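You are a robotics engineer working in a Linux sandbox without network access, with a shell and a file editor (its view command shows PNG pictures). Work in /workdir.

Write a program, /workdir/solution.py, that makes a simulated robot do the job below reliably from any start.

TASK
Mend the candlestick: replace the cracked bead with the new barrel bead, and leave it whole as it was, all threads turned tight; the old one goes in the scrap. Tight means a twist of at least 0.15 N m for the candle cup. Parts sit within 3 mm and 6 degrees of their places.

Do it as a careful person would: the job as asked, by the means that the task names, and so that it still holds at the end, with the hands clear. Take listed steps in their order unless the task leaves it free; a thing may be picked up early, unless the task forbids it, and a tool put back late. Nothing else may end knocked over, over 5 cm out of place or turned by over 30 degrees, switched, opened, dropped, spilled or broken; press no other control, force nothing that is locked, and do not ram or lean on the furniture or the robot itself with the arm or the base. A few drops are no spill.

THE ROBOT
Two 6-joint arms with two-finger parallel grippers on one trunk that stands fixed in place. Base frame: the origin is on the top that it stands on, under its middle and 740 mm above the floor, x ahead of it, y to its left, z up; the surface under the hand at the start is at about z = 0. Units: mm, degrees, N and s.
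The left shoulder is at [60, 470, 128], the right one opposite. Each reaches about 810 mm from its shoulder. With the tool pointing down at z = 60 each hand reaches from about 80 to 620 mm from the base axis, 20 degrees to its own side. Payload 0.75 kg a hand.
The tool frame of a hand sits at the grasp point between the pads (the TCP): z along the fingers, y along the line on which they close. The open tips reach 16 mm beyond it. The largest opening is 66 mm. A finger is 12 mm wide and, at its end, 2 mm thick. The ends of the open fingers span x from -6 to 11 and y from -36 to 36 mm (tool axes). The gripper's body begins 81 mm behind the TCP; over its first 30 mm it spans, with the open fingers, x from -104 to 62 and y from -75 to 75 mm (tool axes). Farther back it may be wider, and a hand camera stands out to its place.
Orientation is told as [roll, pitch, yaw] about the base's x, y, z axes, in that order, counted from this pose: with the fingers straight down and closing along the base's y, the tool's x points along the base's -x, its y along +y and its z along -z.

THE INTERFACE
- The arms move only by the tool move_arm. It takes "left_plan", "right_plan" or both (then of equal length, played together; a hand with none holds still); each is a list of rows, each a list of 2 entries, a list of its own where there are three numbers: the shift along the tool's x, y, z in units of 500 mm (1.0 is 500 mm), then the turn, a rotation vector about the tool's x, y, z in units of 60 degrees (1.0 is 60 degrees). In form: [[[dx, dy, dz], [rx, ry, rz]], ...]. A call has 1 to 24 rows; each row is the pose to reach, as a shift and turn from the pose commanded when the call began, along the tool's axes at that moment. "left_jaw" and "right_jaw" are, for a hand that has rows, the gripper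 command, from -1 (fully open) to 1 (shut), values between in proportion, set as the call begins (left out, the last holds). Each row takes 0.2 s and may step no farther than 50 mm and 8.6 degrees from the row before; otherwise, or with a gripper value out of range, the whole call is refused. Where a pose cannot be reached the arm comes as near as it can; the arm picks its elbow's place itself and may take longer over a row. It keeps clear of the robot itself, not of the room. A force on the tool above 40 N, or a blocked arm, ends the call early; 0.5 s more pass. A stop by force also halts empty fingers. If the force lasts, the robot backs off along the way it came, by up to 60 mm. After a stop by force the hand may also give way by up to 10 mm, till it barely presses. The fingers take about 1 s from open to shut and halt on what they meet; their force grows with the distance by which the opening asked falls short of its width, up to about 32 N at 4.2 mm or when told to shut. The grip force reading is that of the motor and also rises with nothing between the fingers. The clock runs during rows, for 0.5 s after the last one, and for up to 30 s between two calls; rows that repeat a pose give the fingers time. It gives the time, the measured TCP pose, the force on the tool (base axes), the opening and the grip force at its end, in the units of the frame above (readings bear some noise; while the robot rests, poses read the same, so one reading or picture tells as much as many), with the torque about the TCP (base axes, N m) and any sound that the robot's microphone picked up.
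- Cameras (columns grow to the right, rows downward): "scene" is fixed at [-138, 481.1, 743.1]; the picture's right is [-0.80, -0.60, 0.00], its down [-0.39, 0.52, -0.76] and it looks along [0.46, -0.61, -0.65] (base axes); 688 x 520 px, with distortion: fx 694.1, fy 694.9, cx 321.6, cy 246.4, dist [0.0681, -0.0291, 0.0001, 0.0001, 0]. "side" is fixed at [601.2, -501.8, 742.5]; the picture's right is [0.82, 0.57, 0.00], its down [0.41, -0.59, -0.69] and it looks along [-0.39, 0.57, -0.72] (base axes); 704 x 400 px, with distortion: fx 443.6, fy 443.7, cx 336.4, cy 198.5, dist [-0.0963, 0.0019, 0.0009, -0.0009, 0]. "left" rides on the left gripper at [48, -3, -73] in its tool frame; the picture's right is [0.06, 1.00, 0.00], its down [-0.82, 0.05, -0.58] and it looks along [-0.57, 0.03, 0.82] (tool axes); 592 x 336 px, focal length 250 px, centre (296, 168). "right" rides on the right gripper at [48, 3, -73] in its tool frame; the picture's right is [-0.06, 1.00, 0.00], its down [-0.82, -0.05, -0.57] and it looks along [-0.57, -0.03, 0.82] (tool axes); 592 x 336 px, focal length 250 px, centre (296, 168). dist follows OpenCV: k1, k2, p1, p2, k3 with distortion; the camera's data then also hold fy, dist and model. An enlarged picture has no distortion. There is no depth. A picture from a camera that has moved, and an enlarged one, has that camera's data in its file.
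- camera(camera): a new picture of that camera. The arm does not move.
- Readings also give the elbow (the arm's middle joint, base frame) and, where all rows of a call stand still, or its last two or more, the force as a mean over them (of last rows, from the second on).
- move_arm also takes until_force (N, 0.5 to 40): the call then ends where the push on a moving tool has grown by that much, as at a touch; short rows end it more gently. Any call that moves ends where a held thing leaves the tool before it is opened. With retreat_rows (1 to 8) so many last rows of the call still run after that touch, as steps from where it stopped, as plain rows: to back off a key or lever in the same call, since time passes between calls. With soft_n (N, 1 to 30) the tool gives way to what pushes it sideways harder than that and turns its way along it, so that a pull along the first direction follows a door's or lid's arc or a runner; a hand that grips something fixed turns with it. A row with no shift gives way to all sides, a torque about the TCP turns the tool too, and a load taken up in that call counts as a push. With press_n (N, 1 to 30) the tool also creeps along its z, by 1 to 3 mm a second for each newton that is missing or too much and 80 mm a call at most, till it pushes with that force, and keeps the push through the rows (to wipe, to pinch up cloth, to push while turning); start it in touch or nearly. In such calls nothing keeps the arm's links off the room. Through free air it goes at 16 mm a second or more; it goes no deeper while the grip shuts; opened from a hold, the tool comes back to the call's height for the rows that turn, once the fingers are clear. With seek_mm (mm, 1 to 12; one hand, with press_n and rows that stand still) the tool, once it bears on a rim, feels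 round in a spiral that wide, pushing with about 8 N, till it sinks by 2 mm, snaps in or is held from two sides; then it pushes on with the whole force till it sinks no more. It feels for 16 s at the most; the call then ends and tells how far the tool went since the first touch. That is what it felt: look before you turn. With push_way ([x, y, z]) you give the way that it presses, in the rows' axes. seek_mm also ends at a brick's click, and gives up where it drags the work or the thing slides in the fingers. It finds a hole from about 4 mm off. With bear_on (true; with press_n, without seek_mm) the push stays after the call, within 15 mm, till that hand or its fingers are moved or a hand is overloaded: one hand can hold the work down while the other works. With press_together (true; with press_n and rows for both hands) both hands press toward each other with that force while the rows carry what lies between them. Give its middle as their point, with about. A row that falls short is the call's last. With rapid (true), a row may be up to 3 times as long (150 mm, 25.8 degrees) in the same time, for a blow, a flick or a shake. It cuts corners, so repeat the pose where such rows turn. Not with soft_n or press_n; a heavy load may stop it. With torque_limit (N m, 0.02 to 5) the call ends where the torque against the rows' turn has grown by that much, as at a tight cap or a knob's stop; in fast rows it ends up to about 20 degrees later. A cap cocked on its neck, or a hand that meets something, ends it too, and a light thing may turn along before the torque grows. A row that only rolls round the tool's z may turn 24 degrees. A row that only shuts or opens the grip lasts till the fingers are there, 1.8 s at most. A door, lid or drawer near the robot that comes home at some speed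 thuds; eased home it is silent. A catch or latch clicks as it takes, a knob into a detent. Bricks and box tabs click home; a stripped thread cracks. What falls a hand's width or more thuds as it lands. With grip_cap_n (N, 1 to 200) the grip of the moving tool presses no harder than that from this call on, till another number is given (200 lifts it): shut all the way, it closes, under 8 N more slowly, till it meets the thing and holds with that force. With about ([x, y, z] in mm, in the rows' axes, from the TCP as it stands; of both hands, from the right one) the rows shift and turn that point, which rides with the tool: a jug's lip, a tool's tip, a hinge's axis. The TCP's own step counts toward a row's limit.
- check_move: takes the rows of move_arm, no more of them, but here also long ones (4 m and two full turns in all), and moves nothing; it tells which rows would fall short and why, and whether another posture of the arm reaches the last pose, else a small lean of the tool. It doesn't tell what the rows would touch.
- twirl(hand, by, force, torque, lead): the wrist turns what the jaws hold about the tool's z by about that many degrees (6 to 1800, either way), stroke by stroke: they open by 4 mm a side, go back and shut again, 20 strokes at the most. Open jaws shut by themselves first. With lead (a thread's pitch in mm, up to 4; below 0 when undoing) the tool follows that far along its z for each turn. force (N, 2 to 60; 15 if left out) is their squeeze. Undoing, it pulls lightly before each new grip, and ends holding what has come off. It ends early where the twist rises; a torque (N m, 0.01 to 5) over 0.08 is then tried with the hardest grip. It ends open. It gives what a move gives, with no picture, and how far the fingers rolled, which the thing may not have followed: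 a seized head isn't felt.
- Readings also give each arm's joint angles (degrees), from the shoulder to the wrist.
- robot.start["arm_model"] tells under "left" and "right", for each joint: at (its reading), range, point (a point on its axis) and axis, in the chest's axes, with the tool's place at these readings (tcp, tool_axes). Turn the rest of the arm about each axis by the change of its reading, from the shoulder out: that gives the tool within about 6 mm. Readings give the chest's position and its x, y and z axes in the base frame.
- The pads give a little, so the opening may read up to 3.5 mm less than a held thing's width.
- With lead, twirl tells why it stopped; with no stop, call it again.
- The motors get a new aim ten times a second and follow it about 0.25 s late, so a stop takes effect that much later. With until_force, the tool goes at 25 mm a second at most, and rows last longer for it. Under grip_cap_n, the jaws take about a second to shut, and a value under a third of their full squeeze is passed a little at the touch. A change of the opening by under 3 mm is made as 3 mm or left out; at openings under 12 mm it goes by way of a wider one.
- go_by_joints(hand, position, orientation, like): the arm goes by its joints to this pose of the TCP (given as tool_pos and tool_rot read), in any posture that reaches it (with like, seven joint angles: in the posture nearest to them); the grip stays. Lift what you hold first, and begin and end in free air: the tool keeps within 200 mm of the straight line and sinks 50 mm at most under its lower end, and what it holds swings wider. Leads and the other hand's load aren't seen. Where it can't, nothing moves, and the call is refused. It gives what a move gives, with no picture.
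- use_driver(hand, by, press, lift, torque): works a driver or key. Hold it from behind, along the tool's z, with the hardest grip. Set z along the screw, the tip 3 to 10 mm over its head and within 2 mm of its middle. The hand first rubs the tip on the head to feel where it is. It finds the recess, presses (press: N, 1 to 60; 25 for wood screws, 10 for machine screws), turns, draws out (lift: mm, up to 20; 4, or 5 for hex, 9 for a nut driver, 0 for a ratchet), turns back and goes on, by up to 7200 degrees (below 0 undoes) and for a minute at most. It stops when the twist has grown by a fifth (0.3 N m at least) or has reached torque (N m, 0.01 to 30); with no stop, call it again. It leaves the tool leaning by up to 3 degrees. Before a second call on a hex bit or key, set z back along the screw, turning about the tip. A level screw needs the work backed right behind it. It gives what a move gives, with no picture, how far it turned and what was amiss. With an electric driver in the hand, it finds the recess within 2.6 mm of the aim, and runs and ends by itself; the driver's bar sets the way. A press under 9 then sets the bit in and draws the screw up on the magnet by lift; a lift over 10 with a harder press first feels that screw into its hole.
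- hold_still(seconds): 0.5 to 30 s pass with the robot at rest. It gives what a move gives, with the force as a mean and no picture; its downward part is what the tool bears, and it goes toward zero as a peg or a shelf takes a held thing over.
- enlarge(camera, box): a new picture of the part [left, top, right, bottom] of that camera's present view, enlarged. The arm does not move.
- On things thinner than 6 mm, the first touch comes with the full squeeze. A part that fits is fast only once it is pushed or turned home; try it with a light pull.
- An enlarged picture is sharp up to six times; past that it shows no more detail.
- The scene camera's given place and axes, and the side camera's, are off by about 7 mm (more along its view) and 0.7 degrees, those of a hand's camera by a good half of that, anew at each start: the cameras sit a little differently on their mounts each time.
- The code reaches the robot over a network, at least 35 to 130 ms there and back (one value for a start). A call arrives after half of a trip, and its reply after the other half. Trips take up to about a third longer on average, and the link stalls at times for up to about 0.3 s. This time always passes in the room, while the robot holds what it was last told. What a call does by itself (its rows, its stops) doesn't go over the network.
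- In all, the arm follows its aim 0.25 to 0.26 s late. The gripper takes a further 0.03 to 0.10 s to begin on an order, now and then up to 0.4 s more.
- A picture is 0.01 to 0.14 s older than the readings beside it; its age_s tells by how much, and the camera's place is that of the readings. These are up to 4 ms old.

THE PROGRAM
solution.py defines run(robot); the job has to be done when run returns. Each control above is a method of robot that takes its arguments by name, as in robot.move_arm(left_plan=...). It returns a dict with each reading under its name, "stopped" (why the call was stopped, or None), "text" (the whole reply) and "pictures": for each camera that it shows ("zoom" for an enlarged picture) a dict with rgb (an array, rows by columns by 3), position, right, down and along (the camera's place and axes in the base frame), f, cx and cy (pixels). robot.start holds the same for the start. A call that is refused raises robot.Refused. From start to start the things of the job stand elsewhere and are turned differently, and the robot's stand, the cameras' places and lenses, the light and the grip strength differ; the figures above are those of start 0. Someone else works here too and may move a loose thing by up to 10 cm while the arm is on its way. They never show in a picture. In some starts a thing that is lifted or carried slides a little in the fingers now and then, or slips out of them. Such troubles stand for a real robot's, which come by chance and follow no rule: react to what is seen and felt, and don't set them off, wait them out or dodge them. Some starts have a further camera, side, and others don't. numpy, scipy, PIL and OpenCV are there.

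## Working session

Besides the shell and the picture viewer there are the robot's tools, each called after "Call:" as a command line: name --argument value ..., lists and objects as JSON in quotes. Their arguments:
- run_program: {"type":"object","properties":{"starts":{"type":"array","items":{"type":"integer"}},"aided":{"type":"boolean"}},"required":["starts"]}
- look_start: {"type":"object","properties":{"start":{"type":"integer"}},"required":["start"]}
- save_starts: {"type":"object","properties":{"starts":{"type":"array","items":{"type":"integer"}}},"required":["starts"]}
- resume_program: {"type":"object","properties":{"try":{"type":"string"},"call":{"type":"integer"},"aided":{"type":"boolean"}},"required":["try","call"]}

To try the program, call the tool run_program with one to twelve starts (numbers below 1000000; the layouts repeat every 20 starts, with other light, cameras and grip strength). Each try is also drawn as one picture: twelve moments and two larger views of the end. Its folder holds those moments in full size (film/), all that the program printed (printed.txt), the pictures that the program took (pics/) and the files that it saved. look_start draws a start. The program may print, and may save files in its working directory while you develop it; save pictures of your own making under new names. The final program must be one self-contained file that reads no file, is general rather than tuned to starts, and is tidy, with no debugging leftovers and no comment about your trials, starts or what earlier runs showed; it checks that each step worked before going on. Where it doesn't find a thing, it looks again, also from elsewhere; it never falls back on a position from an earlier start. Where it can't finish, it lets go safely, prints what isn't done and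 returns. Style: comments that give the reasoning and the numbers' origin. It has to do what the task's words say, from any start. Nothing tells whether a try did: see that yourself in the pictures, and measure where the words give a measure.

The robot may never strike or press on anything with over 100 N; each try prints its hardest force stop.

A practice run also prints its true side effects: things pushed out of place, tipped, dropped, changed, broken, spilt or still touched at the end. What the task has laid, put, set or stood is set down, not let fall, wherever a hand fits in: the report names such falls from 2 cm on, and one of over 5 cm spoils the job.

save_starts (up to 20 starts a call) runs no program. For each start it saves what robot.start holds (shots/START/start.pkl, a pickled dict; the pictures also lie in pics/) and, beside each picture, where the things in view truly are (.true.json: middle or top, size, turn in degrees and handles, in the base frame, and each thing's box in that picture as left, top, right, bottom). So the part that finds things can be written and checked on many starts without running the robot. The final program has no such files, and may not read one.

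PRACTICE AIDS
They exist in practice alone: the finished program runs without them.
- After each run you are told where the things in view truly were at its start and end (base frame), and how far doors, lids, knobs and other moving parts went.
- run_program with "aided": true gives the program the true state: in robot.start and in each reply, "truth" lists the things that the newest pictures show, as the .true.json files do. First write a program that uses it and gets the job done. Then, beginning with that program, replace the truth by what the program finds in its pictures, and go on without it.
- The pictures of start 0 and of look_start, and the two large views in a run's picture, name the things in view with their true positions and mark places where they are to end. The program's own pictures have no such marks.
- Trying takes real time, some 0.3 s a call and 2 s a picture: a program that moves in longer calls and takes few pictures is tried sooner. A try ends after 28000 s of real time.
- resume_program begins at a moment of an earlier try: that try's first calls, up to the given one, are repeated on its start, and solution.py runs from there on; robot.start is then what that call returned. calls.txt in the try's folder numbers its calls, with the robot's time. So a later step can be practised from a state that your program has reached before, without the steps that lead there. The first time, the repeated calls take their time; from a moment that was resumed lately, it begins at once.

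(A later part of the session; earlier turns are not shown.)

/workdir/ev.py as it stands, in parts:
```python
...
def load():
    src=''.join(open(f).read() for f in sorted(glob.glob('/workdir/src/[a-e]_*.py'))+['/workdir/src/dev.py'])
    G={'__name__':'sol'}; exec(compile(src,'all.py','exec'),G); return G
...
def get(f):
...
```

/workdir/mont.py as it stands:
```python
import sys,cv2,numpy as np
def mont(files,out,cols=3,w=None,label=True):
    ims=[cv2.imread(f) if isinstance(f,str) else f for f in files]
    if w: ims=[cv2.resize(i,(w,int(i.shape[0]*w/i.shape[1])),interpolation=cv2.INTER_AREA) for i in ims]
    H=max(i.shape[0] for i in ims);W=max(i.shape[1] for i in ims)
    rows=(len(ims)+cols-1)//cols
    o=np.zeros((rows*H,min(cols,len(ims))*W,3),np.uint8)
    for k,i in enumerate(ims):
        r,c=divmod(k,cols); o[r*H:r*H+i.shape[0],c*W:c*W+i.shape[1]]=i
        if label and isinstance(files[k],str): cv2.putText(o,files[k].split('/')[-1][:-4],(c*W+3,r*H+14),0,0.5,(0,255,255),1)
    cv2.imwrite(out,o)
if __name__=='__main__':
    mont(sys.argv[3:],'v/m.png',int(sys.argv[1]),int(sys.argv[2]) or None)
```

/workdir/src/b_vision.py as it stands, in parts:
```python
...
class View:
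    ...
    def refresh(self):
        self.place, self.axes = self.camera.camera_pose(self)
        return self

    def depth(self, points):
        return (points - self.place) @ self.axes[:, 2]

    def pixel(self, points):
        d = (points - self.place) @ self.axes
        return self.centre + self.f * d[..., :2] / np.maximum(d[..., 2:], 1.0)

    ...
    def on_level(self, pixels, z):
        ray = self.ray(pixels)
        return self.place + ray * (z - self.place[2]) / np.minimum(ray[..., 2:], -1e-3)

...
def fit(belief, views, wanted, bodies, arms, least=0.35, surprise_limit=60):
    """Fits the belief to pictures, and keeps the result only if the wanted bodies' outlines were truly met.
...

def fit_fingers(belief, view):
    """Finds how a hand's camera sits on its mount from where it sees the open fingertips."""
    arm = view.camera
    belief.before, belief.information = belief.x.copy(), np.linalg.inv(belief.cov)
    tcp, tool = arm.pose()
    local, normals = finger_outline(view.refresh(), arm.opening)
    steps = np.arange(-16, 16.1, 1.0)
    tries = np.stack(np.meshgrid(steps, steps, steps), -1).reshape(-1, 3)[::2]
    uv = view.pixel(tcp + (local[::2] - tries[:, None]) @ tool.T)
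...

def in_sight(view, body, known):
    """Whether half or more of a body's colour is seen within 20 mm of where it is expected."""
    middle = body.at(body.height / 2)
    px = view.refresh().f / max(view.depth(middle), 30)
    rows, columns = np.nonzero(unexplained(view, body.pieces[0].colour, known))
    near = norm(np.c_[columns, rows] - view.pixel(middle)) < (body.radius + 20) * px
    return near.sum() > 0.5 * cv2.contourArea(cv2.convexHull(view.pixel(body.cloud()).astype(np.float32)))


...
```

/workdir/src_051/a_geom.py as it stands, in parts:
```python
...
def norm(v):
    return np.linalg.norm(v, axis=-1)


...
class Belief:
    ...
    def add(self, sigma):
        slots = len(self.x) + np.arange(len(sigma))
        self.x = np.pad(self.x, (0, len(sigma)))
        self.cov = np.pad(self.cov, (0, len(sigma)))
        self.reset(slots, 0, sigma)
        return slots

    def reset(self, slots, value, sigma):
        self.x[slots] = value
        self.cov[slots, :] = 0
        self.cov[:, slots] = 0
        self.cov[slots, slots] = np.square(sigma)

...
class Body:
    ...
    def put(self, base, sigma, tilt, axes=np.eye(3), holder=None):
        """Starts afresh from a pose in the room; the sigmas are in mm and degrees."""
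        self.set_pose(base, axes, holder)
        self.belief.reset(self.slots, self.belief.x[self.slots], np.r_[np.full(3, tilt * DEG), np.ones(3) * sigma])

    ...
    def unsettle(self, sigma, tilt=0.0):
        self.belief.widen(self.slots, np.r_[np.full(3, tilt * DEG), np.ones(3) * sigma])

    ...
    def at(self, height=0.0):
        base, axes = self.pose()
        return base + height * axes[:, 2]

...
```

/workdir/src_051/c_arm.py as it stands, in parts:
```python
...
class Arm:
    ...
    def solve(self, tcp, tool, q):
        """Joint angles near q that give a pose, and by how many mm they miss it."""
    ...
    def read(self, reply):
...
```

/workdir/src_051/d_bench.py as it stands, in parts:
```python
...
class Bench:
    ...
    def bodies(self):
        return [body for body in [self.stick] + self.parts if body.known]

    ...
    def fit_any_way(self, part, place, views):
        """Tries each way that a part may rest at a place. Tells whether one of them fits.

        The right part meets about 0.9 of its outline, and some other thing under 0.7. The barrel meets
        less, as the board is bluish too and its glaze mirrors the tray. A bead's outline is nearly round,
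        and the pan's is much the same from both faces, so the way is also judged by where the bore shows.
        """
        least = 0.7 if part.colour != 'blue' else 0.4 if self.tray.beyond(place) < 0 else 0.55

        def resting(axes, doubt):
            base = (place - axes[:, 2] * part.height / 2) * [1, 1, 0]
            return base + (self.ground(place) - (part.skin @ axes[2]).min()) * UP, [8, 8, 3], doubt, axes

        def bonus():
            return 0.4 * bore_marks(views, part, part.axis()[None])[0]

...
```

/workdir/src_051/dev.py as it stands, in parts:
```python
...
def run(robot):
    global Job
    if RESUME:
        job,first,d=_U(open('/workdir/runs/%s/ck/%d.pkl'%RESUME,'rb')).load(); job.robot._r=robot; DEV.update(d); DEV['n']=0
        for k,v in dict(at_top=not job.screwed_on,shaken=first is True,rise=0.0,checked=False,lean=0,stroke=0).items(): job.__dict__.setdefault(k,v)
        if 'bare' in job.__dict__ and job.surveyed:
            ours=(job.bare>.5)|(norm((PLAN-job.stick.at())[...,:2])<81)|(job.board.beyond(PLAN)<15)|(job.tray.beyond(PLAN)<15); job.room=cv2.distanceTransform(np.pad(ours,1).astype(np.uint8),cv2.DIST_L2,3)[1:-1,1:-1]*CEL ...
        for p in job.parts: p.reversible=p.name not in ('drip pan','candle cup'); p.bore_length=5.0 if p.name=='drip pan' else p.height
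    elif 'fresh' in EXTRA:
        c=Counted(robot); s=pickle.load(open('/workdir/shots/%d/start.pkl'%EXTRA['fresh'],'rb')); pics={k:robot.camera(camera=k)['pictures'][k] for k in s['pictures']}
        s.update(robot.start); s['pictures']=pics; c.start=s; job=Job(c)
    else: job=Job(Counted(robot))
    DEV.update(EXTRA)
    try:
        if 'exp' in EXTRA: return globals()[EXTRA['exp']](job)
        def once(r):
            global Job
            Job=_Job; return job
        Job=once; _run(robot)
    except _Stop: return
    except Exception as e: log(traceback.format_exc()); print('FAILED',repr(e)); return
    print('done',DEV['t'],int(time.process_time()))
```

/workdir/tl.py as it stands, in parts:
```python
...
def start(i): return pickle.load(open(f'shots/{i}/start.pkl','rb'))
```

```bash
cd /workdir; cat runs/052_start128/pics/287_zoom.json; echo; cat runs/052_start128/pics/291_zoom.json; echo; ls runs/052_start128/pics | grep png | head -40 | tr '\n' ' '; sed -n 95,286p src/a_geom.py
```

```text
{"position": [-271.2, 424.9, 623.9], "right": [-0.6263, -0.7796, 0.0], "down": [-0.3844, 0.3089, -0.8699], "along": [0.6782, -0.5449, -0.4932], "f": 5341.5, "cx": 159.4, "cy": -1004.3, "age_s": 0.032}
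{"position": [150.7, -193.1, 278.5], "right": [-0.9208, 0.3844, 0.0657], "down": [0.3472, 0.7312, 0.5873], "along": [0.1776, 0.5636, -0.8066], "f": 1311.2, "cx": 288.1, "cy": 189.0, "age_s": 0.037}
000_left.png 000_right.png 000_scene.png 000_side.png 003_zoom.png 006_zoom.png 007_zoom.png 009_zoom.png 010_zoom.png 013_zoom.png 015_zoom.png 019_zoom.png 021_zoom.png 025_zoom.png 026_zoom.png 029_zoom.png 033_zoom.png 036_scene.png 037_side.png 038_left.png 039_right.png 040_zoom.png 041_zoom.png 042_zoom.png 043_zoom.png 049_zoom.png 054_zoom.png 065_zoom.png 076_zoom.png 086_zoom.png 096_zoom.png 108_zoom.png 109_zoom.png 110_zoom.png 111_zoom.png 114_zoom.png 119_zoom.png 130_zoom.png 141_zoom.png 142_zoom.png     return from_rpy(0, -lean, azimuth)


def turns_about(point, axes=np.eye(3)):
    """Twists (turn, shift at the origin) of unit turns about lines through a point."""
    return np.vstack([axes, np.cross(point, axes.T).T])


def shifts_along(axes=np.eye(3)):
    return np.vstack([np.zeros((3, 3)), axes])


# ---------------------------------------------------------------- the parts

def rounded(radius, end_radius, height, power):
    """Profile of a bead with flat ends: power 2 gives a ball, power 1 a barrel."""
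    t = np.linspace(-1, 1, 11)
    r = (radius ** power - (radius ** power - end_radius ** power) * t * t) ** (1 / power)
    return np.c_[r, (t + 1) * height / 2]


# Every part is turned about its bore. Each is given as convex pieces: a colour
# and a profile of (radius, height above the part's underside) in mm, measured
# from the parts' outlines in enlarged pictures.
SHAPES = {
    'foot': [('brass', [(56.1, 0), (56.1, 7.4), (50.5, 11.3), (14, 22)])],
    'green': [('green', rounded(20.2, 12.9, 32, 2))],
    'spacer': [('brass', [(11.5, 0), (13.35, 1.8), (13.35, 10.2), (11.5, 12)])],
    'barrel': [('blue', rounded(18.0, 12.6, 30, 1))],
    'orange': [('orange', rounded(17.0, 10.4, 27, 2))],
    'purple': [('purple', [(8.75, 0), (14.5, 6), (14.5, 14), (8.75, 20)])],
    'pan': [('brass', [(10, 0), (24.9, 2.9), (27.8, 5.1), (27.8, 14)])],
    'cup': [('brass', [(8.9, 0), (8.9, 11)]),
            ('brass', [(8.9, 11), (14.4, 15), (14.4, 35.7)]),
            ('brass', [(14.4, 35.7), (15.9, 38.4), (15.9, 40)])],
    'rod': [('steel', [(3, 0), (3, 175), (2, 176)])],
}
RING = np.array([level(a) for a in np.arange(0, 360, 6)])


class Piece:
    """A convex solid of revolution, set at a height on its body's axis."""

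    def __init__(self, colour, profile, height):
        self.colour = colour
        self.r, self.z = (np.array(profile, float) + [0, height]).T
        self.points = (self.r[:, None, None] * RING + self.z[:, None, None] * UP).reshape(-1, 3)
        # A sparser cloud, some 8 mm apart, for keeping clear of it.
        heights = np.linspace(self.z[0], self.z[-1], int((self.z[-1] - self.z[0]) / 7) + 2)
        self.skin = np.vstack([r * RING[::int(np.clip(75 / r, 2, 15))] + z * UP
                               for r, z in zip(np.interp(heights, self.z, self.r), heights)])

    def contains(self, local):
        radius = np.interp(local[..., 2], self.z, self.r, left=0, right=0)
        return local[..., 0] ** 2 + local[..., 1] ** 2 < radius ** 2


# ---------------------------------------------------------------- what is believed

class Belief:
    """One Gaussian over all that is unsure: the arms' and cameras' errors and the things' places."""

    def __init__(self):
        self.x, self.cov = np.zeros(0), np.zeros((0, 0))

    def add(self, sigma):
        slots = len(self.x) + np.arange(len(sigma))
        self.x = np.pad(self.x, (0, len(sigma)))
        self.cov = np.pad(self.cov, (0, len(sigma)))
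        self.reset(slots, 0, sigma)
        return slots

    def reset(self, slots, value, sigma):
        self.x[slots] = value
        self.cov[slots, :] = 0
        self.cov[:, slots] = 0
        self.cov[slots, slots] = np.square(sigma)

    def widen(self, slots, sigma):
        self.cov[slots, slots] += np.square(sigma)

    def spread(self, slots, twists):
        """Twists that belong to some slots, as columns of the whole state."""
        out = np.zeros((6, len(self.x)))
        out[:, slots] = twists
        return out


class Body:
    """A thing turned about its z axis. It rests in the room, or rides in a hand or on another body."""

    def __init__(self, belief, name, shapes):
        self.belief, self.name = belief, name
        self.slots = belief.add(np.ones(6))
        self.pieces = [Piece(colour, profile, height) for shape, height in shapes for colour, profile in SHAPES[shape]]
        self.skin = np.vstack([piece.skin for piece in self.pieces])
        self.height = max(piece.z[-1] for piece in self.pieces)
        self.radius = max(piece.r.max() for piece in self.pieces)
        self.axes, self.holder, self.known = np.eye(3), None, False

    def put(self, base, sigma, tilt, axes=np.eye(3), holder=None):
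        """Starts afresh from a pose in the room; the sigmas are in mm and degrees."""
        self.set_pose(base, axes, holder)
        self.belief.reset(self.slots, self.belief.x[self.slots], np.r_[np.full(3, tilt * DEG), np.ones(3) * sigma])

    def set_pose(self, base, axes, holder):
        middle = base + axes[:, 2] * self.height / 2
        if holder:
            origin, frame = holder.pose()
            middle, axes = frame.T @ (middle - origin), frame.T @ axes
        self.axes, self.holder, self.known = axes, holder, True
        self.belief.x[self.slots] = np.r_[0, 0, 0, middle]

    def hand_over(self, holder):
        """Changes what it rides with, keeping all that is known of its pose."""
        before = self.twists()
        self.set_pose(*self.pose(), holder)
        after = self.twists()
        own = after[:, self.slots].copy()
        after[:, self.slots] = 0
        change = np.eye(len(self.belief.x))
        change[self.slots] = np.linalg.solve(own, before - after)
        self.belief.cov = change @ self.belief.cov @ change.T

    def stand_at(self, z):
        """It has settled upright on a level."""
        self.axes = np.eye(3)
        self.belief.reset(self.slots[[0, 1, 2, 5]], [0, 0, 0, z + self.height / 2], [0.02 * DEG] * 3 + [0.05])

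    def unsettle(self, sigma, tilt=0.0):
        self.belief.widen(self.slots, np.r_[np.full(3, tilt * DEG), np.ones(3) * sigma])

    def pose(self):
        """The middle of the underside and the axes, in the room."""
        x = self.belief.x[self.slots]
        axes = rotation(x[:3]) @ self.axes
        base = x[3:] - axes[:, 2] * self.height / 2
        if self.holder:
            origin, frame = self.holder.pose()
            return origin + frame @ base, frame @ axes
        return base, axes

    def at(self, height=0.0):
        base, axes = self.pose()
        return base + height * axes[:, 2]

    def axis(self):
        return self.pose()[1][:, 2]

    def cloud(self):
        base, axes = self.pose()
        return base + self.skin @ axes.T

    def lowest(self):
        return self.cloud()[:, 2].min()

    def twists(self):
        frame = self.holder.pose()[1] if self.holder else np.eye(3)
        own = np.hstack([turns_about(self.at(self.height / 2), frame), shifts_along(frame)])
        return self.belief.spread(self.slots, own) + (self.holder.twists() if self.holder else 0)


# ---------------------------------------------------------------- the hand's shape

# Least and greatest corners, in tool axes, of the fingers' rail, the bracket,
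# the wrist and the camera: the interface's spans, split up by the hand's pictures.
HAND_BOXES = np.array([[(-30, -75, -111), (34, 75, -81)], [(-104, -38, -140), (34, 38, -81)],
                       [(-36, -42, -240), (36, 42, -111)], [(30, -22, -111), (66, 22, -62)]], float)
FINGER_TIP = 16.0


def hand_distance(points, opening, boxes=HAND_BOXES):
    """How far points (tool axes) are from the hand. Each finger is a wedge."""
    back, out = FINGER_TIP - points[..., 2], abs(points[..., 1]) - opening / 2
    distance = np.max([-back, back - 97, -out, 0.92 * (out - np.clip(2 + 0.42 * back, 2, 25)),
                       0.93 * (abs(points[..., 0] - 2.5) - np.clip(8.5 + 0.36 * back, 8.5, 28))], 0)
    for low, high in boxes:
        distance = np.minimum(distance, norm(np.maximum(np.maximum(low - points, points - high), 0)))
    return distance


def clear_of_floor(tcp, tool, floor):
    """A hand's pose, raised if need be to keep the fingertips' lowest corner just above a level."""
    tip = min(tcp[2] + tool[2] @ [x, 0, FINGER_TIP] for x in (-6, 11))
    return tcp + max(0, floor + 0.6 - tip) * UP, tool


def hand_corners(opening):
    boxes = [(box[i, 0], box[j, 1], box[k, 2]) for box in HAND_BOXES for i, j, k in np.ndindex(2, 2, 2)]
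    fingers = [(2.5 + i * half, j * (opening / 2 + thick), z)
               for half, thick, z in ((28, 25, -38), (8.5, 2, FINGER_TIP)) for i in (-1, 1) for j in (-1, 1)]
    return np.array(boxes + fingers)
```

```bash
cd /workdir && cat > rp.py <<'E'
# offline rebuild of a final-build try from its saved pictures
import ev,sys,json,glob,pickle,numpy as np
from PIL import Image
G=ev.G; G['note']=lambda *a:None
class Rb:
    class Refused(Exception): pass
def build(run,start,stick,last=45):
    r=Rb(); r.start=pickle.load(open('/workdir/shots/%d/start.pkl'%start,'rb'))
    s=G['Job'](r); s.run=run
    s.stick.put(np.array(stick,float),[1,1,.01],.02)
    for p in s.parts[:-1]: p.put(p.seat*G['UP'],.2,.2,holder=s.stick)
    fing=set()
    for f in sorted(glob.glob('/workdir/runs/%s/pics/*_zoom.png'%run)):
        n=int(f.split('/')[-1][:3])
        if n>last: break
        v=view(s,n)
        if v.camera in s.arms and v.camera.name not in fing:
            fing.add(v.camera.name); print(n,'fingers',G['fit_fingers'](s.belief,v)); continue
        print(n,v.camera.name,round(s.fit([v],[s.stick],least=.45),2),end='; ')
    print(); return s
def view(s,n):
    f=glob.glob('/workdir/runs/%s/pics/%03d_*.png'%(s.run,n))[0]; j=json.load(open(f[:-3]+'json')); j['rgb']=np.array(Image.open(f).convert('RGB'))
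    pos=np.array(j['position'])
    cam=next((c for c in s.fixed if np.linalg.norm(s.frames[c].given_place-pos)<1),None)
    if cam is None:
        best=[]
        for a in s.arms:
            v=G['View'](j,a); tool=v.given_axes@a.lens_axes.T; tcp=pos-tool@a.lens
            b=G['heading'](tcp-150*tool[:,2]-a.shoulder); roll=(G['heading'](np.cross(tool[:,1],G['UP']))-b+180)%360-180
            q,miss=a.solve(tcp,tool,np.array([-a.side*b,0,85,0,60,a.side*roll])*G['DEG'])
            best.append((miss+abs(roll)/100+np.linalg.norm(tcp-a.shoulder)/1000,a,q))
        cam=s.who.get(n) if hasattr(s,'who') and n in s.who else None
        _,cam,q=min(best,key=lambda b:b[0]) if cam is None else next(b for b in best if b[1].name==cam)
        cam.q=q; s.belief.reset(cam.remainder,0,[0.08*G['DEG']]*3+[.3]*3)
    return G['View'](j,cam).refresh()
E
cat > t43.py <<'E'
from rp import *
G['Job'].who={**{n:'right' for n in range(9,23)},**{n:'left' for n in range(23,36)},291:'right',292:'left',299:'right',300:'left'}
s=build('052_start128',128,[355,-90,0])
pickle_state=(s.belief.x.copy(),s.belief.cov.copy())
for p in s.parts: p.known=False; p.holder=None
s.board.middle=None
def note(k,*a):
    if k=='fit' and not a[4]: print('      BAD',[tuple(m.astype(int).tolist()) for m in a[5].values()],int(a[6]))
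    if k in('way','lies','blocked'): print('  ',k,*[np.round(x,2) if not isinstance(x,(str,list)) else x for x in a])
G['note']=note
sp=s.upper_parts[3]
for ns,z in (((287,288,291,292),6),((295,299,300),12)):
    vs=[view(s,n) for n in ns]; print([v.camera.name for v in vs])
    place=vs[0].on_level(vs[0].size/2,z); print(place)
    s.ground=lambda p:z-6.
    sp.put(place-6*G['UP'],1,1)
    print([G['in_sight'](v,sp,[s.stick]) for v in vs])
    print(s.fit_any_way(sp,place,vs))
E
sed -i 's/self.tray.beyond/self.tray.beyond/' t43.py; python3 - <<'E'
s=open('/workdir/t43.py').read().replace("s.board.middle=None\n","s.tray.beyond=lambda p:10\n"); open('/workdir/t43.py','w').write(s)
E
OFFLINE=1 python3 t43.py
```

```text
3 scene 0.81; 6 scene 0.84; 7 side 0.7; 9 fingers True
10 right 0.73; 13 right 0.73; 15 right 0.8; 19 right 0.73; 21 right 0.69; 25 fingers True
26 left 0.74; 29 left 0.72; 33 left 0.86; 40 scene 0.84; 41 side 0.71; 42 right 0.61; 43 left 1.0; 
['scene', 'side', 'right', 'left']
[232.3 -17.7   6.0]
[np.True_, np.True_, np.True_, np.True_]
   way 1.0 0.35 [234.5 -14.1  -0.3] 0.38 -168.55
      BAD [(202, 302)] 20
      BAD [(174, 293)] 35
      BAD [(210, 306)] 23
      BAD [(206, 306)] 11
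      BAD [(213, 305)] 9
   way 0.7 0.0 [237.4 -20.2   5.9] 89.22 115.25
   way 1.0 0.35 [234.5 -14.1  -0.3] 0.4 -126.8
   way 1.0 0.35 [234.5 -14.1  -0.3] 0.41 163.82
   way 1.0 0.35 [234.5 -14.1  -0.3] 0.7 162.18
      BAD [(192, 300)] 10
   way 1.0 0.35 [234.5 -14.1  -0.3] 0.46 -170.1
      BAD [(187, 307)] 8
   way 1.0 0.35 [234.5 -14.1  -0.3] 0.52 151.79
   way 1.0 0.35 [234.5 -14.1  -0.3] 0.41 -145.11
   way 1.0 0.35 [234.5 -14.1  -0.3] 0.44 -153.8
   way 0.71 0.0 [232.1  -9.0   6.2] 90.85 -65.88
   way 0.7 0.0 [232.1  -8.8   6.1] 90.53 -66.35
      BAD [(209, 305)] 20
   way 1.0 0.35 [234.4 -14.1  -0.2] 0.3 -162.83
      BAD [(312, 312)] 64
   lies spacer [234.4 -14.2   6.0] 0.0 0.0
True
['scene', 'right', 'left']
[ 338.1 -293.2   12.0]
[np.True_, np.True_, np.True_]
      BAD [(87, 233)] 21
      BAD [(81, 237)] 19
      BAD [(87, 219)] 15
      BAD [(96, 222)] 15
      BAD [(86, 240)] 46
      BAD [(94, 220)] 19
      BAD [(85, 234)] 34
      BAD [(70, 202)] 11
      BAD [(62, 212)] 21
      BAD [(84, 234)] 23
      BAD [(90, 234)] 19
      BAD [(89, 234)] 17
      BAD [(88, 233)] 14
      BAD [(90, 233)] 14
      BAD [(93, 224)] 22
      BAD [(74, 210)] 23
      BAD [(75, 204)] 14
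      BAD [(91, 221)] 13
      BAD [(77, 203)] 41
False
```

```bash
cd /workdir && cat > t43.py <<'E'
from rp import *
UP=G['UP']
G['Job'].who={**{n:'right' for n in range(9,23)},**{n:'left' for n in range(23,36)},291:'right',292:'left',299:'right',300:'left',281:'right',282:'left'}
s=build('052_start128',128,[355,-90,0])
for p in s.parts: p.known=False; p.holder=None
s.new_bead.put(s.stick.at(74),.5,.5,holder=s.stick)
for n in (279,280): print(n,s.fit([view(s,n)],[s.stick]))
s.tray.beyond=lambda p:10
def note(k,*a):
    if k=='fit': print('      ',a[4],[tuple(m.astype(int).tolist()) for m in a[5].values()],int(a[6]),end='')
    if k in('lies','blocked'): print('\n  ',k,*[np.round(x,2) if not isinstance(x,(str,list)) else x for x in a])
G['note']=note
sp,orange=s.upper_parts[3],s.upper_parts[2]
for ns,z in (((287,288,291,292),6),((295,299,300),12)):
    vs=[view(s,n) for n in ns]; print([v.camera.name for v in vs])
    place=vs[0].on_level(vs[0].size/2,z); print(place)
    s.ground=lambda p:z-6.
    if z==12:
        sp.known=False; orange.put(place-6*UP,[10,10,.05],.02); print('orange',s.fit(vs,[orange]),orange.at())
    sp.put(place-6*UP,1,1)
    x0=s.belief.x.copy()
    print([G['in_sight'](v,sp,[b for b in s.bodies() if b is not sp]) for v in vs])
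    print('\n->',s.fit_any_way(sp,place,vs))
    if z==6:
        for v in vs: 
            x1=s.belief.x; s.belief.x=x0; a=v.refresh().pixel(np.array([234.4,-14.2,6])); s.belief.x=x1; b=v.refresh().pixel(np.array([234.4,-14.2,6])); print(v.camera.name,(a-b)*v.depth(place)/v.f)
E
OFFLINE=1 python3 t43.py
```

```text
3 scene 0.81; 6 scene 0.84; 7 side 0.7; 9 fingers True
10 right 0.73; 13 right 0.73; 15 right 0.8; 19 right 0.73; 21 right 0.69; 25 fingers True
26 left 0.74; 29 left 0.72; 33 left 0.86; 40 scene 0.84; 41 side 0.71; 42 right 0.61; 43 left 1.0; 
279 0.8661087866108786
280 0.8382352941176471
['scene', 'side', 'right', 'left']
[232.2 -17.7   6.0]
[np.True_, np.True_, np.True_, np.True_]
       True [(311, 311)] 4       False [(205, 301)] 19       False [(179, 300)] 37       True [(216, 305)] 22       False [(211, 305)] 11       True [(214, 305)] 9       False [(208, 306)] 15       True [(311, 311)] 21       True [(311, 311)] 22       True [(312, 312)] 21       False [(187, 301)] 9       True [(311, 311)] 21       False [(190, 307)] 8       True [(312, 312)] 21       True [(312, 312)] 21       True [(311, 311)] 20       False [(213, 306)] 16       False [(210, 306)] 15       False [(208, 305)] 19       True [(311, 311)] 0       False [(312, 312)] 64
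   lies spacer [234.5 -14.2   6.0] 0.0 0.0

-> True
scene [ 0.4 -0.1]
side [ 0.9 -0.6]
right [-0.0 -1.1]
left [ 0.1 -0.7]
['scene', 'right', 'left']
[ 338.2 -293.2   12.0]
       True [(252, 298)] 10orange 0.8456375838926175 [ 335.1 -309.7    6.0]
[np.True_, np.True_, np.True_]
       False [(46, 73)] 23       True [(57, 71)] 11       True [(78, 81)] 11       False [(58, 118)] 11       True [(82, 97)] 22       True [(52, 53)] 21       True [(87, 87)] 6       True [(84, 86)] 13       False [(29, 58)] 5       True [(89, 104)] 11       True [(70, 91)] 6       True [(71, 90)] 5       True [(61, 80)] 10       True [(60, 80)] 12       True [(62, 81)] 16       True [(60, 85)] 14       True [(70, 85)] 5       False [(49, 82)] 15       True [(86, 86)] 14       True [(50, 51)] 0
   blocked [('scene', array([19.0, 25.0])), ('right', array([0.0, 0.0])), ('left', array([15.0, 15.0]))]
       True [(33, 39)] 3
   lies spacer [ 339.6 -310.0   18.6] 39.91 105.24

-> True
```

```bash
cd /workdir && python3 - <<'E'
import glob,re
for f in sorted(glob.glob('runs/04[0-9]*/log.txt')+glob.glob('runs/05*/log.txt')):
    L=open(f).read().split('\n')
    for i,l in enumerate(L):
        m=re.match(r'\[(\d+) \d+\]   fit \[(\d[^\]]*)\] (\w+) (ok|BAD) (\d+)/(\d+) s(\d+) (.*)',l)
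        if m and len(m[3])>=3 and 'stick' not in m[8]:
            sh=int(m[5])/max(int(m[6]),20)
            if sh>.8 and int(m[7])>35 and not (m[1]+' ' in L[i-1][:6] and ('way' in L[i-1] or 'fit' in L[i-1])): print(f[5:-8],l[:120])
E
grep -h "fit \[[0-9].* stick" runs/051*/log.txt | grep -E " ss?(r|l|rl) " | awk '{for(i=1;i<=NF;i++) if ($i ~ /^s[0-9]+$/) printf "%s:%s:%s ",$(i-3),$(i-2),$i}'; echo; grep -n "blocked" runs/051*/log.txt | grep "right\|left" | grep -v "0.0, 0.0" | head -20 | cut -c1-220
```

```text
051_start105 [229 357]   fit [146, 147, 148] ssl ok 193/226 s43  bead [229.5 -10.0  16.6] 5.6
051_start117 [257 404]   fit [83, 84, 85] ssl ok 94/95 s52 pacer [167.7 -79.6  35.5] 3.6
ssr:ok:s10 ssr:ok:s4 ssr:ok:s3 ssr:ok:s12 ssr:ok:s2 ssrl:ok:s6 ssrl:ok:s17 ssrl:ok:s7 ssrl:ok:s7 ssl:ok:s8 ssrl:ok:s7 ssr:ok:s7 ssrl:ok:s7 ssrl:ok:s17 ok:547/651:s3 ssl:ok:s6 ssl:ok:s4 BAD:367/560:s2 ssl:ok:s9 ssrl:ok:s21 BAD:559/774:s13 ssr:ok:s3 ssr:ok:s4 ssr:ok:s10 ssr:ok:s4 ssrl:ok:s21 ssr:ok:s13 ssrl:ok:s17 ssrl:ok:s5 
runs/051_start105/log.txt:306:[192 296] blocked [('scene', array([225.0, 260.0])), ('side', array([156.0, 181.0])), ('right', array([ 80.0, 114.0])), ('left', array([3.0, 3.0]))]
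runs/051_start105/log.txt:462:[261 408] blocked [('scene', array([191.0, 222.0])), ('side', array([134.0, 149.0])), ('right', array([58.0, 71.0])), ('left', array([4.0, 8.0]))]
runs/051_start105/log.txt:695:[332 529] blocked [('scene', array([191.0, 222.0])), ('side', array([136.0, 150.0])), ('right', array([60.0, 75.0])), ('left', array([3.0, 8.0]))]
runs/051_start109/log.txt:367:[231 365] blocked [('scene', array([179.0, 216.0])), ('side', array([130.0, 140.0])), ('right', array([30.0, 35.0])), ('left', array([ 5.0, 13.0]))]
runs/051_start117/log.txt:980:[526 775] blocked [('scene', array([  0.0, 136.0])), ('side', array([ 59.0, 123.0])), ('left', array([ 82.0, 114.0]))]
runs/051_start122/log.txt:363:[227 368] blocked [('scene', array([167.0, 183.0])), ('side', array([214.0, 245.0])), ('right', array([ 86.0, 100.0])), ('left', array([ 5.0, 13.0]))]
runs/051_start122/log.txt:435:[247 389] blocked [('scene', array([37.0, 50.0])), ('side', array([9.0, 9.0])), ('right', array([3.0, 7.0])), ('left', array([25.0, 36.0]))]
```

```bash
cd /workdir && python3 mont.py 4 380 runs/052_start128/pics/{275,279,280,281,282,287,288,291,292}_zoom.png  $(ls runs/052_start128/pics/*.png | awk -F/ '{n=substr($4,1,3)+0; if (n>=387 && n<=408) print}')
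```

```text
(no output)
```

View /workdir/v/m.png

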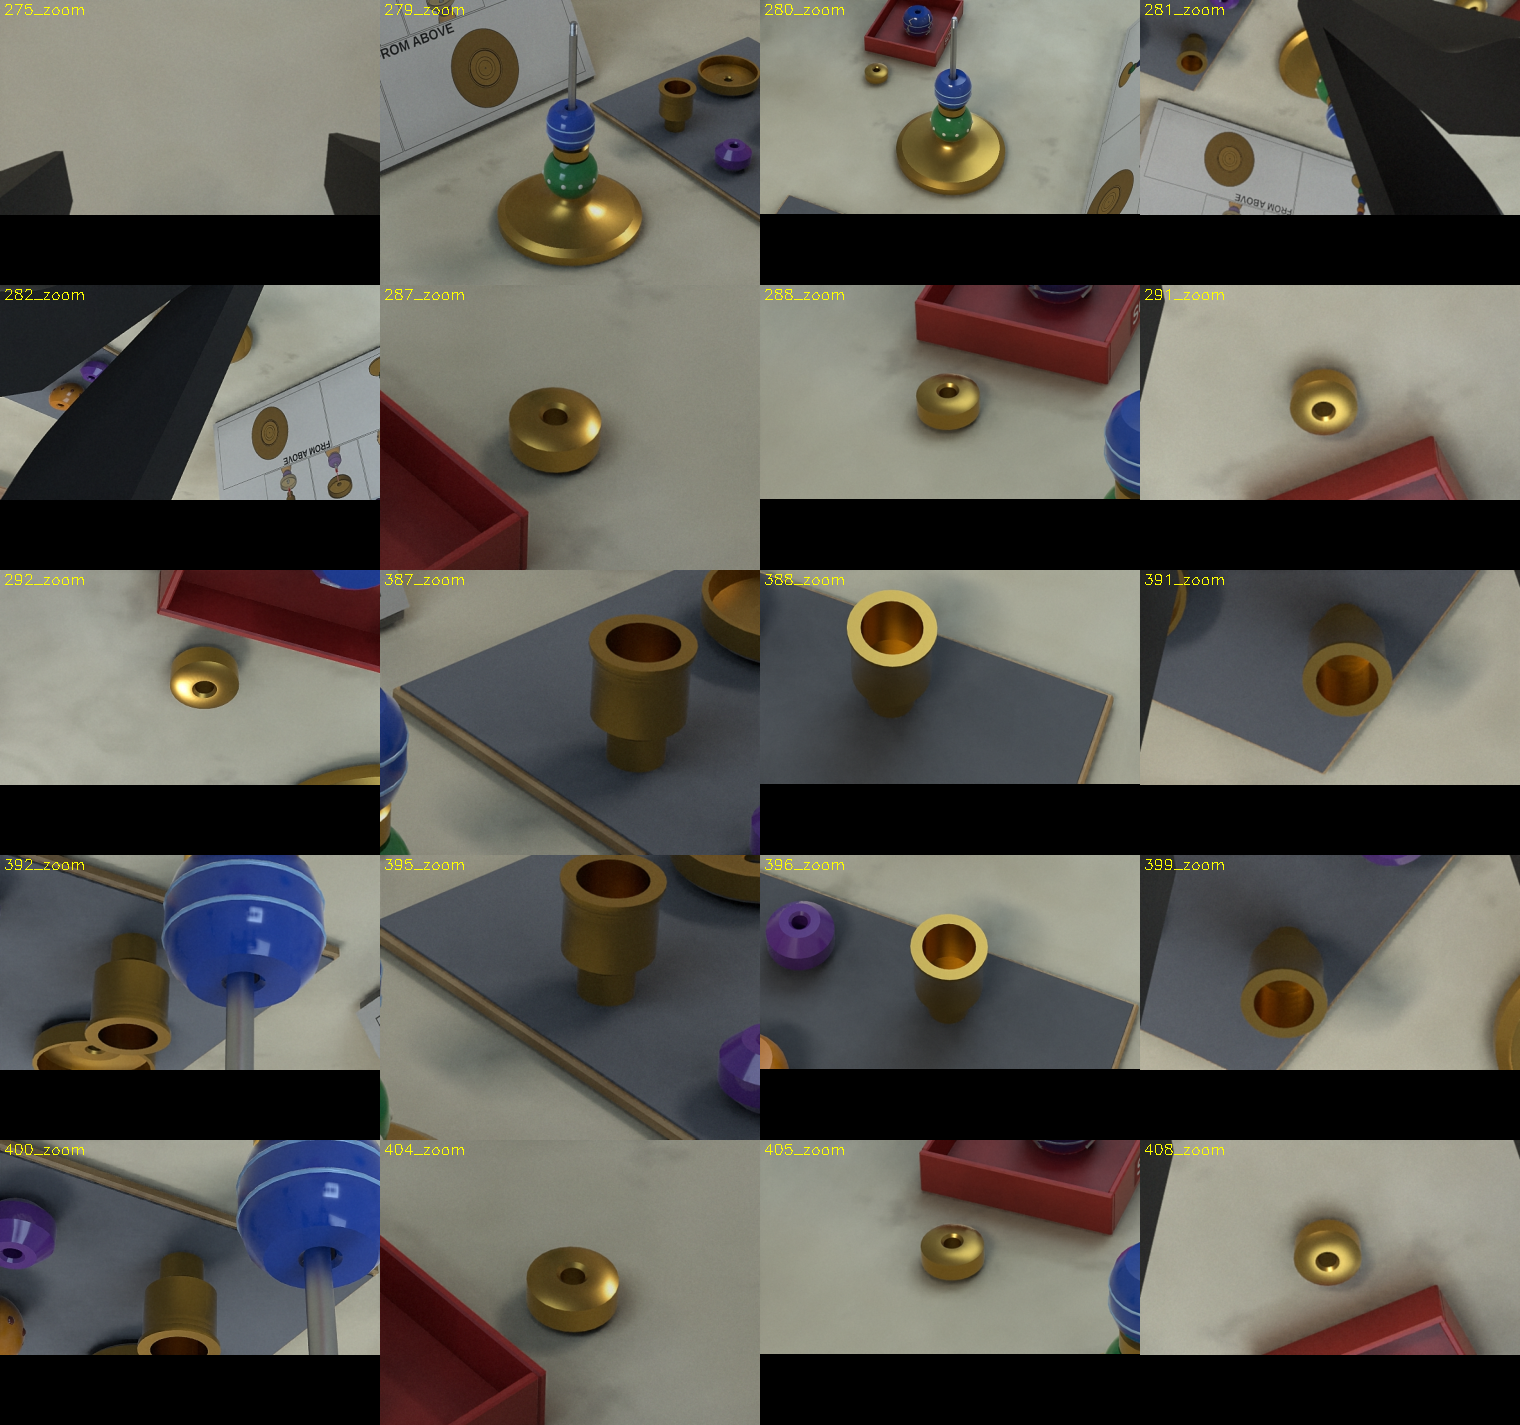

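```bash
cd /workdir && cat > t44.py <<'E'
from rp import *
UP=G['UP']
who={**{n:'right' for n in range(9,23)},**{n:'left' for n in range(23,36)},291:'right',292:'left',299:'right',300:'left',281:'right',282:'left'}
G['Job'].who=who
s=build('052_start128',128,[355,-90,0])
for p in s.parts: p.known=False; p.holder=None
rec={}
def note(k,*a):
    if k=='fit': rec['l']=(bool(a[4]),[tuple(m.astype(int).tolist()) for m in a[5].values()],int(a[6]))
    if k=='blocked': print(' blocked',a)
G['note']=note
for f in sorted(glob.glob('runs/052_start128/pics/*_zoom.json')):
    n=int(f.split('/')[-1][:3])
    if 45<n<276:
        y=json.load(open(f))['position'][1]; who[n]='left' if y>60 else 'right'
        v=view(s,n); s.stick.unsettle([.3,.3,0]); r=s.fit([v],[s.stick],least=.5)
        if r: print(n,v.camera.name[0],rec['l'][2],end='; ')
print(s.stick.at())
s.new_bead.put(s.stick.at(74),.5,.5,holder=s.stick)
s.tray.beyond=lambda p:10; s.ground=lambda p:0.
x,c=s.belief.x.copy(),s.belief.cov.copy()
sp=s.upper_parts[3]
for use in ((279,280),(279,280,281,282)):
    s.belief.x,s.belief.cov=x.copy(),c.copy(); sp.known=False
    print(use,s.fit([view(s,n) for n in use],[s.stick]),rec['l'])
    vs=[view(s,n) for n in (287,288,291,292)]
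    sp.put(np.array([232.2,-17.7,0]),[8,8,3],15); print('  ',s.fit(vs,[sp],least=.7),rec['l'],sp.at())
E
OFFLINE=1 python3 t44.py; sed -n 45,90p src/b_wplan.py
```

```text
3 scene 0.81; 6 scene 0.84; 7 side 0.7; 9 fingers True
10 right 0.73; 13 right 0.73; 15 right 0.8; 19 right 0.73; 21 right 0.69; 25 fingers True
26 left 0.74; 29 left 0.72; 33 left 0.86; 40 scene 0.84; 41 side 0.71; 42 right 0.61; 43 left 1.0; 
54 l 0; 65 l 0; 76 l 0; 86 l 0; 96 l 0; 119 l 0; 130 l 0; 178 r 18; 193 r 3; 210 r 1; 225 r 2; 256 l 4; 264 l 0; 270 l 0; 271 r 6; [354.4 -91.2  -0.0]
(279, 280) 0.8577878103837472 (True, [(380, 443)], 9)
   1.0 (True, [(311, 311)], 4) [234.5 -14.4  -0.5]
(279, 280, 281, 282) 0.8525519848771267 (True, [(451, 529)], 9)
   1.0 (True, [(311, 311)], 4) [234.5 -14.4  -0.5]

    def __init__(self, name, size, top, shade):
        self.name, self.size, self.top, self.shade = name, np.array(size, float), top, shade
        self.middle, self.axes, self.known = None, None, False

    def find(self, views):
        """Matches its shape, with bare table around it, to some pictures. Tells whether it was found."""
        # Seen aslant, its sides smear it out on the plan. Its footprint is what it covers at both its levels.
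        maps = np.array([[plan_view(view, z) for z in (0, self.top)] for view in views])
        bare = maps[:, :, 0].max((0, 1))
        inside = maps[:, :, self.shade].min(1).max(0) * (1 - bare)
        reach = int(norm(self.size) / 2 / CELL) + 7
        grid = np.moveaxis(np.mgrid[-reach:reach + 1, -reach:reach + 1], 0, -1) * CELL
        best = 0.62
        for yaw in np.arange(0, 180, 5.0):
            axes = rotation([0, 0, yaw * DEG])
            beyond = (abs(grid @ axes[:2, :2]) - self.size / 2).max(-1)
            body, around = beyond < 0, (beyond > 0) & (beyond < 20)
            score = (cv2.filter2D(inside, -1, body / body.sum() - around / around.sum(), borderType=cv2.BORDER_CONSTANT)
                     + cv2.filter2D(bare, -1, around / around.sum(), borderType=cv2.BORDER_CONSTANT) / 4) / 1.25
            if score.max() > best:
                best, self.middle, self.axes = score.max(), PLAN.reshape(-1, 3)[score.argmax()], axes
        note('rectangle', self.size, self.middle, best)
        self.known = best > 0.62
        return self.known

    def lies_round(self, place, views):
        """Whether the tray's red is seen round a place on its floor, where no finger or bead hides it."""
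        ring = (place + np.arange(20, 33, 4)[:, None, None] * RING).reshape(-1, 3)
        self.known = False
        for view in views:
            rgb = view.refresh().sample(view.pixel(ring)[None])
            red = (likeness(rgb, 'red') > 0.5) & view.shows(ring)
            other = (rgb.max(2) > 100) & (likeness(rgb, 'blue') < 0.2) & view.shows(ring) & ~red
            note('tray', red.sum(), other.sum())
            self.known |= red.sum() > 3 * other.sum() + 30
        return self.known

    def beyond(self, points):
        """How far points lie outside it, in plan; negative inside."""
        return (abs((points - self.middle) @ self.axes[:, :2]) - self.size / 2).max(-1)

    def rim(self):
        t = np.linspace(-0.5, 0.5, 13)
        edges = [np.c_[t, np.full(13, end)][:, ::way] for end in (-0.5, 0.5) for way in (1, -1)]
        return self.middle + (np.vstack(edges) * self.size) @ self.axes[:, :2].T + self.top * UP
```

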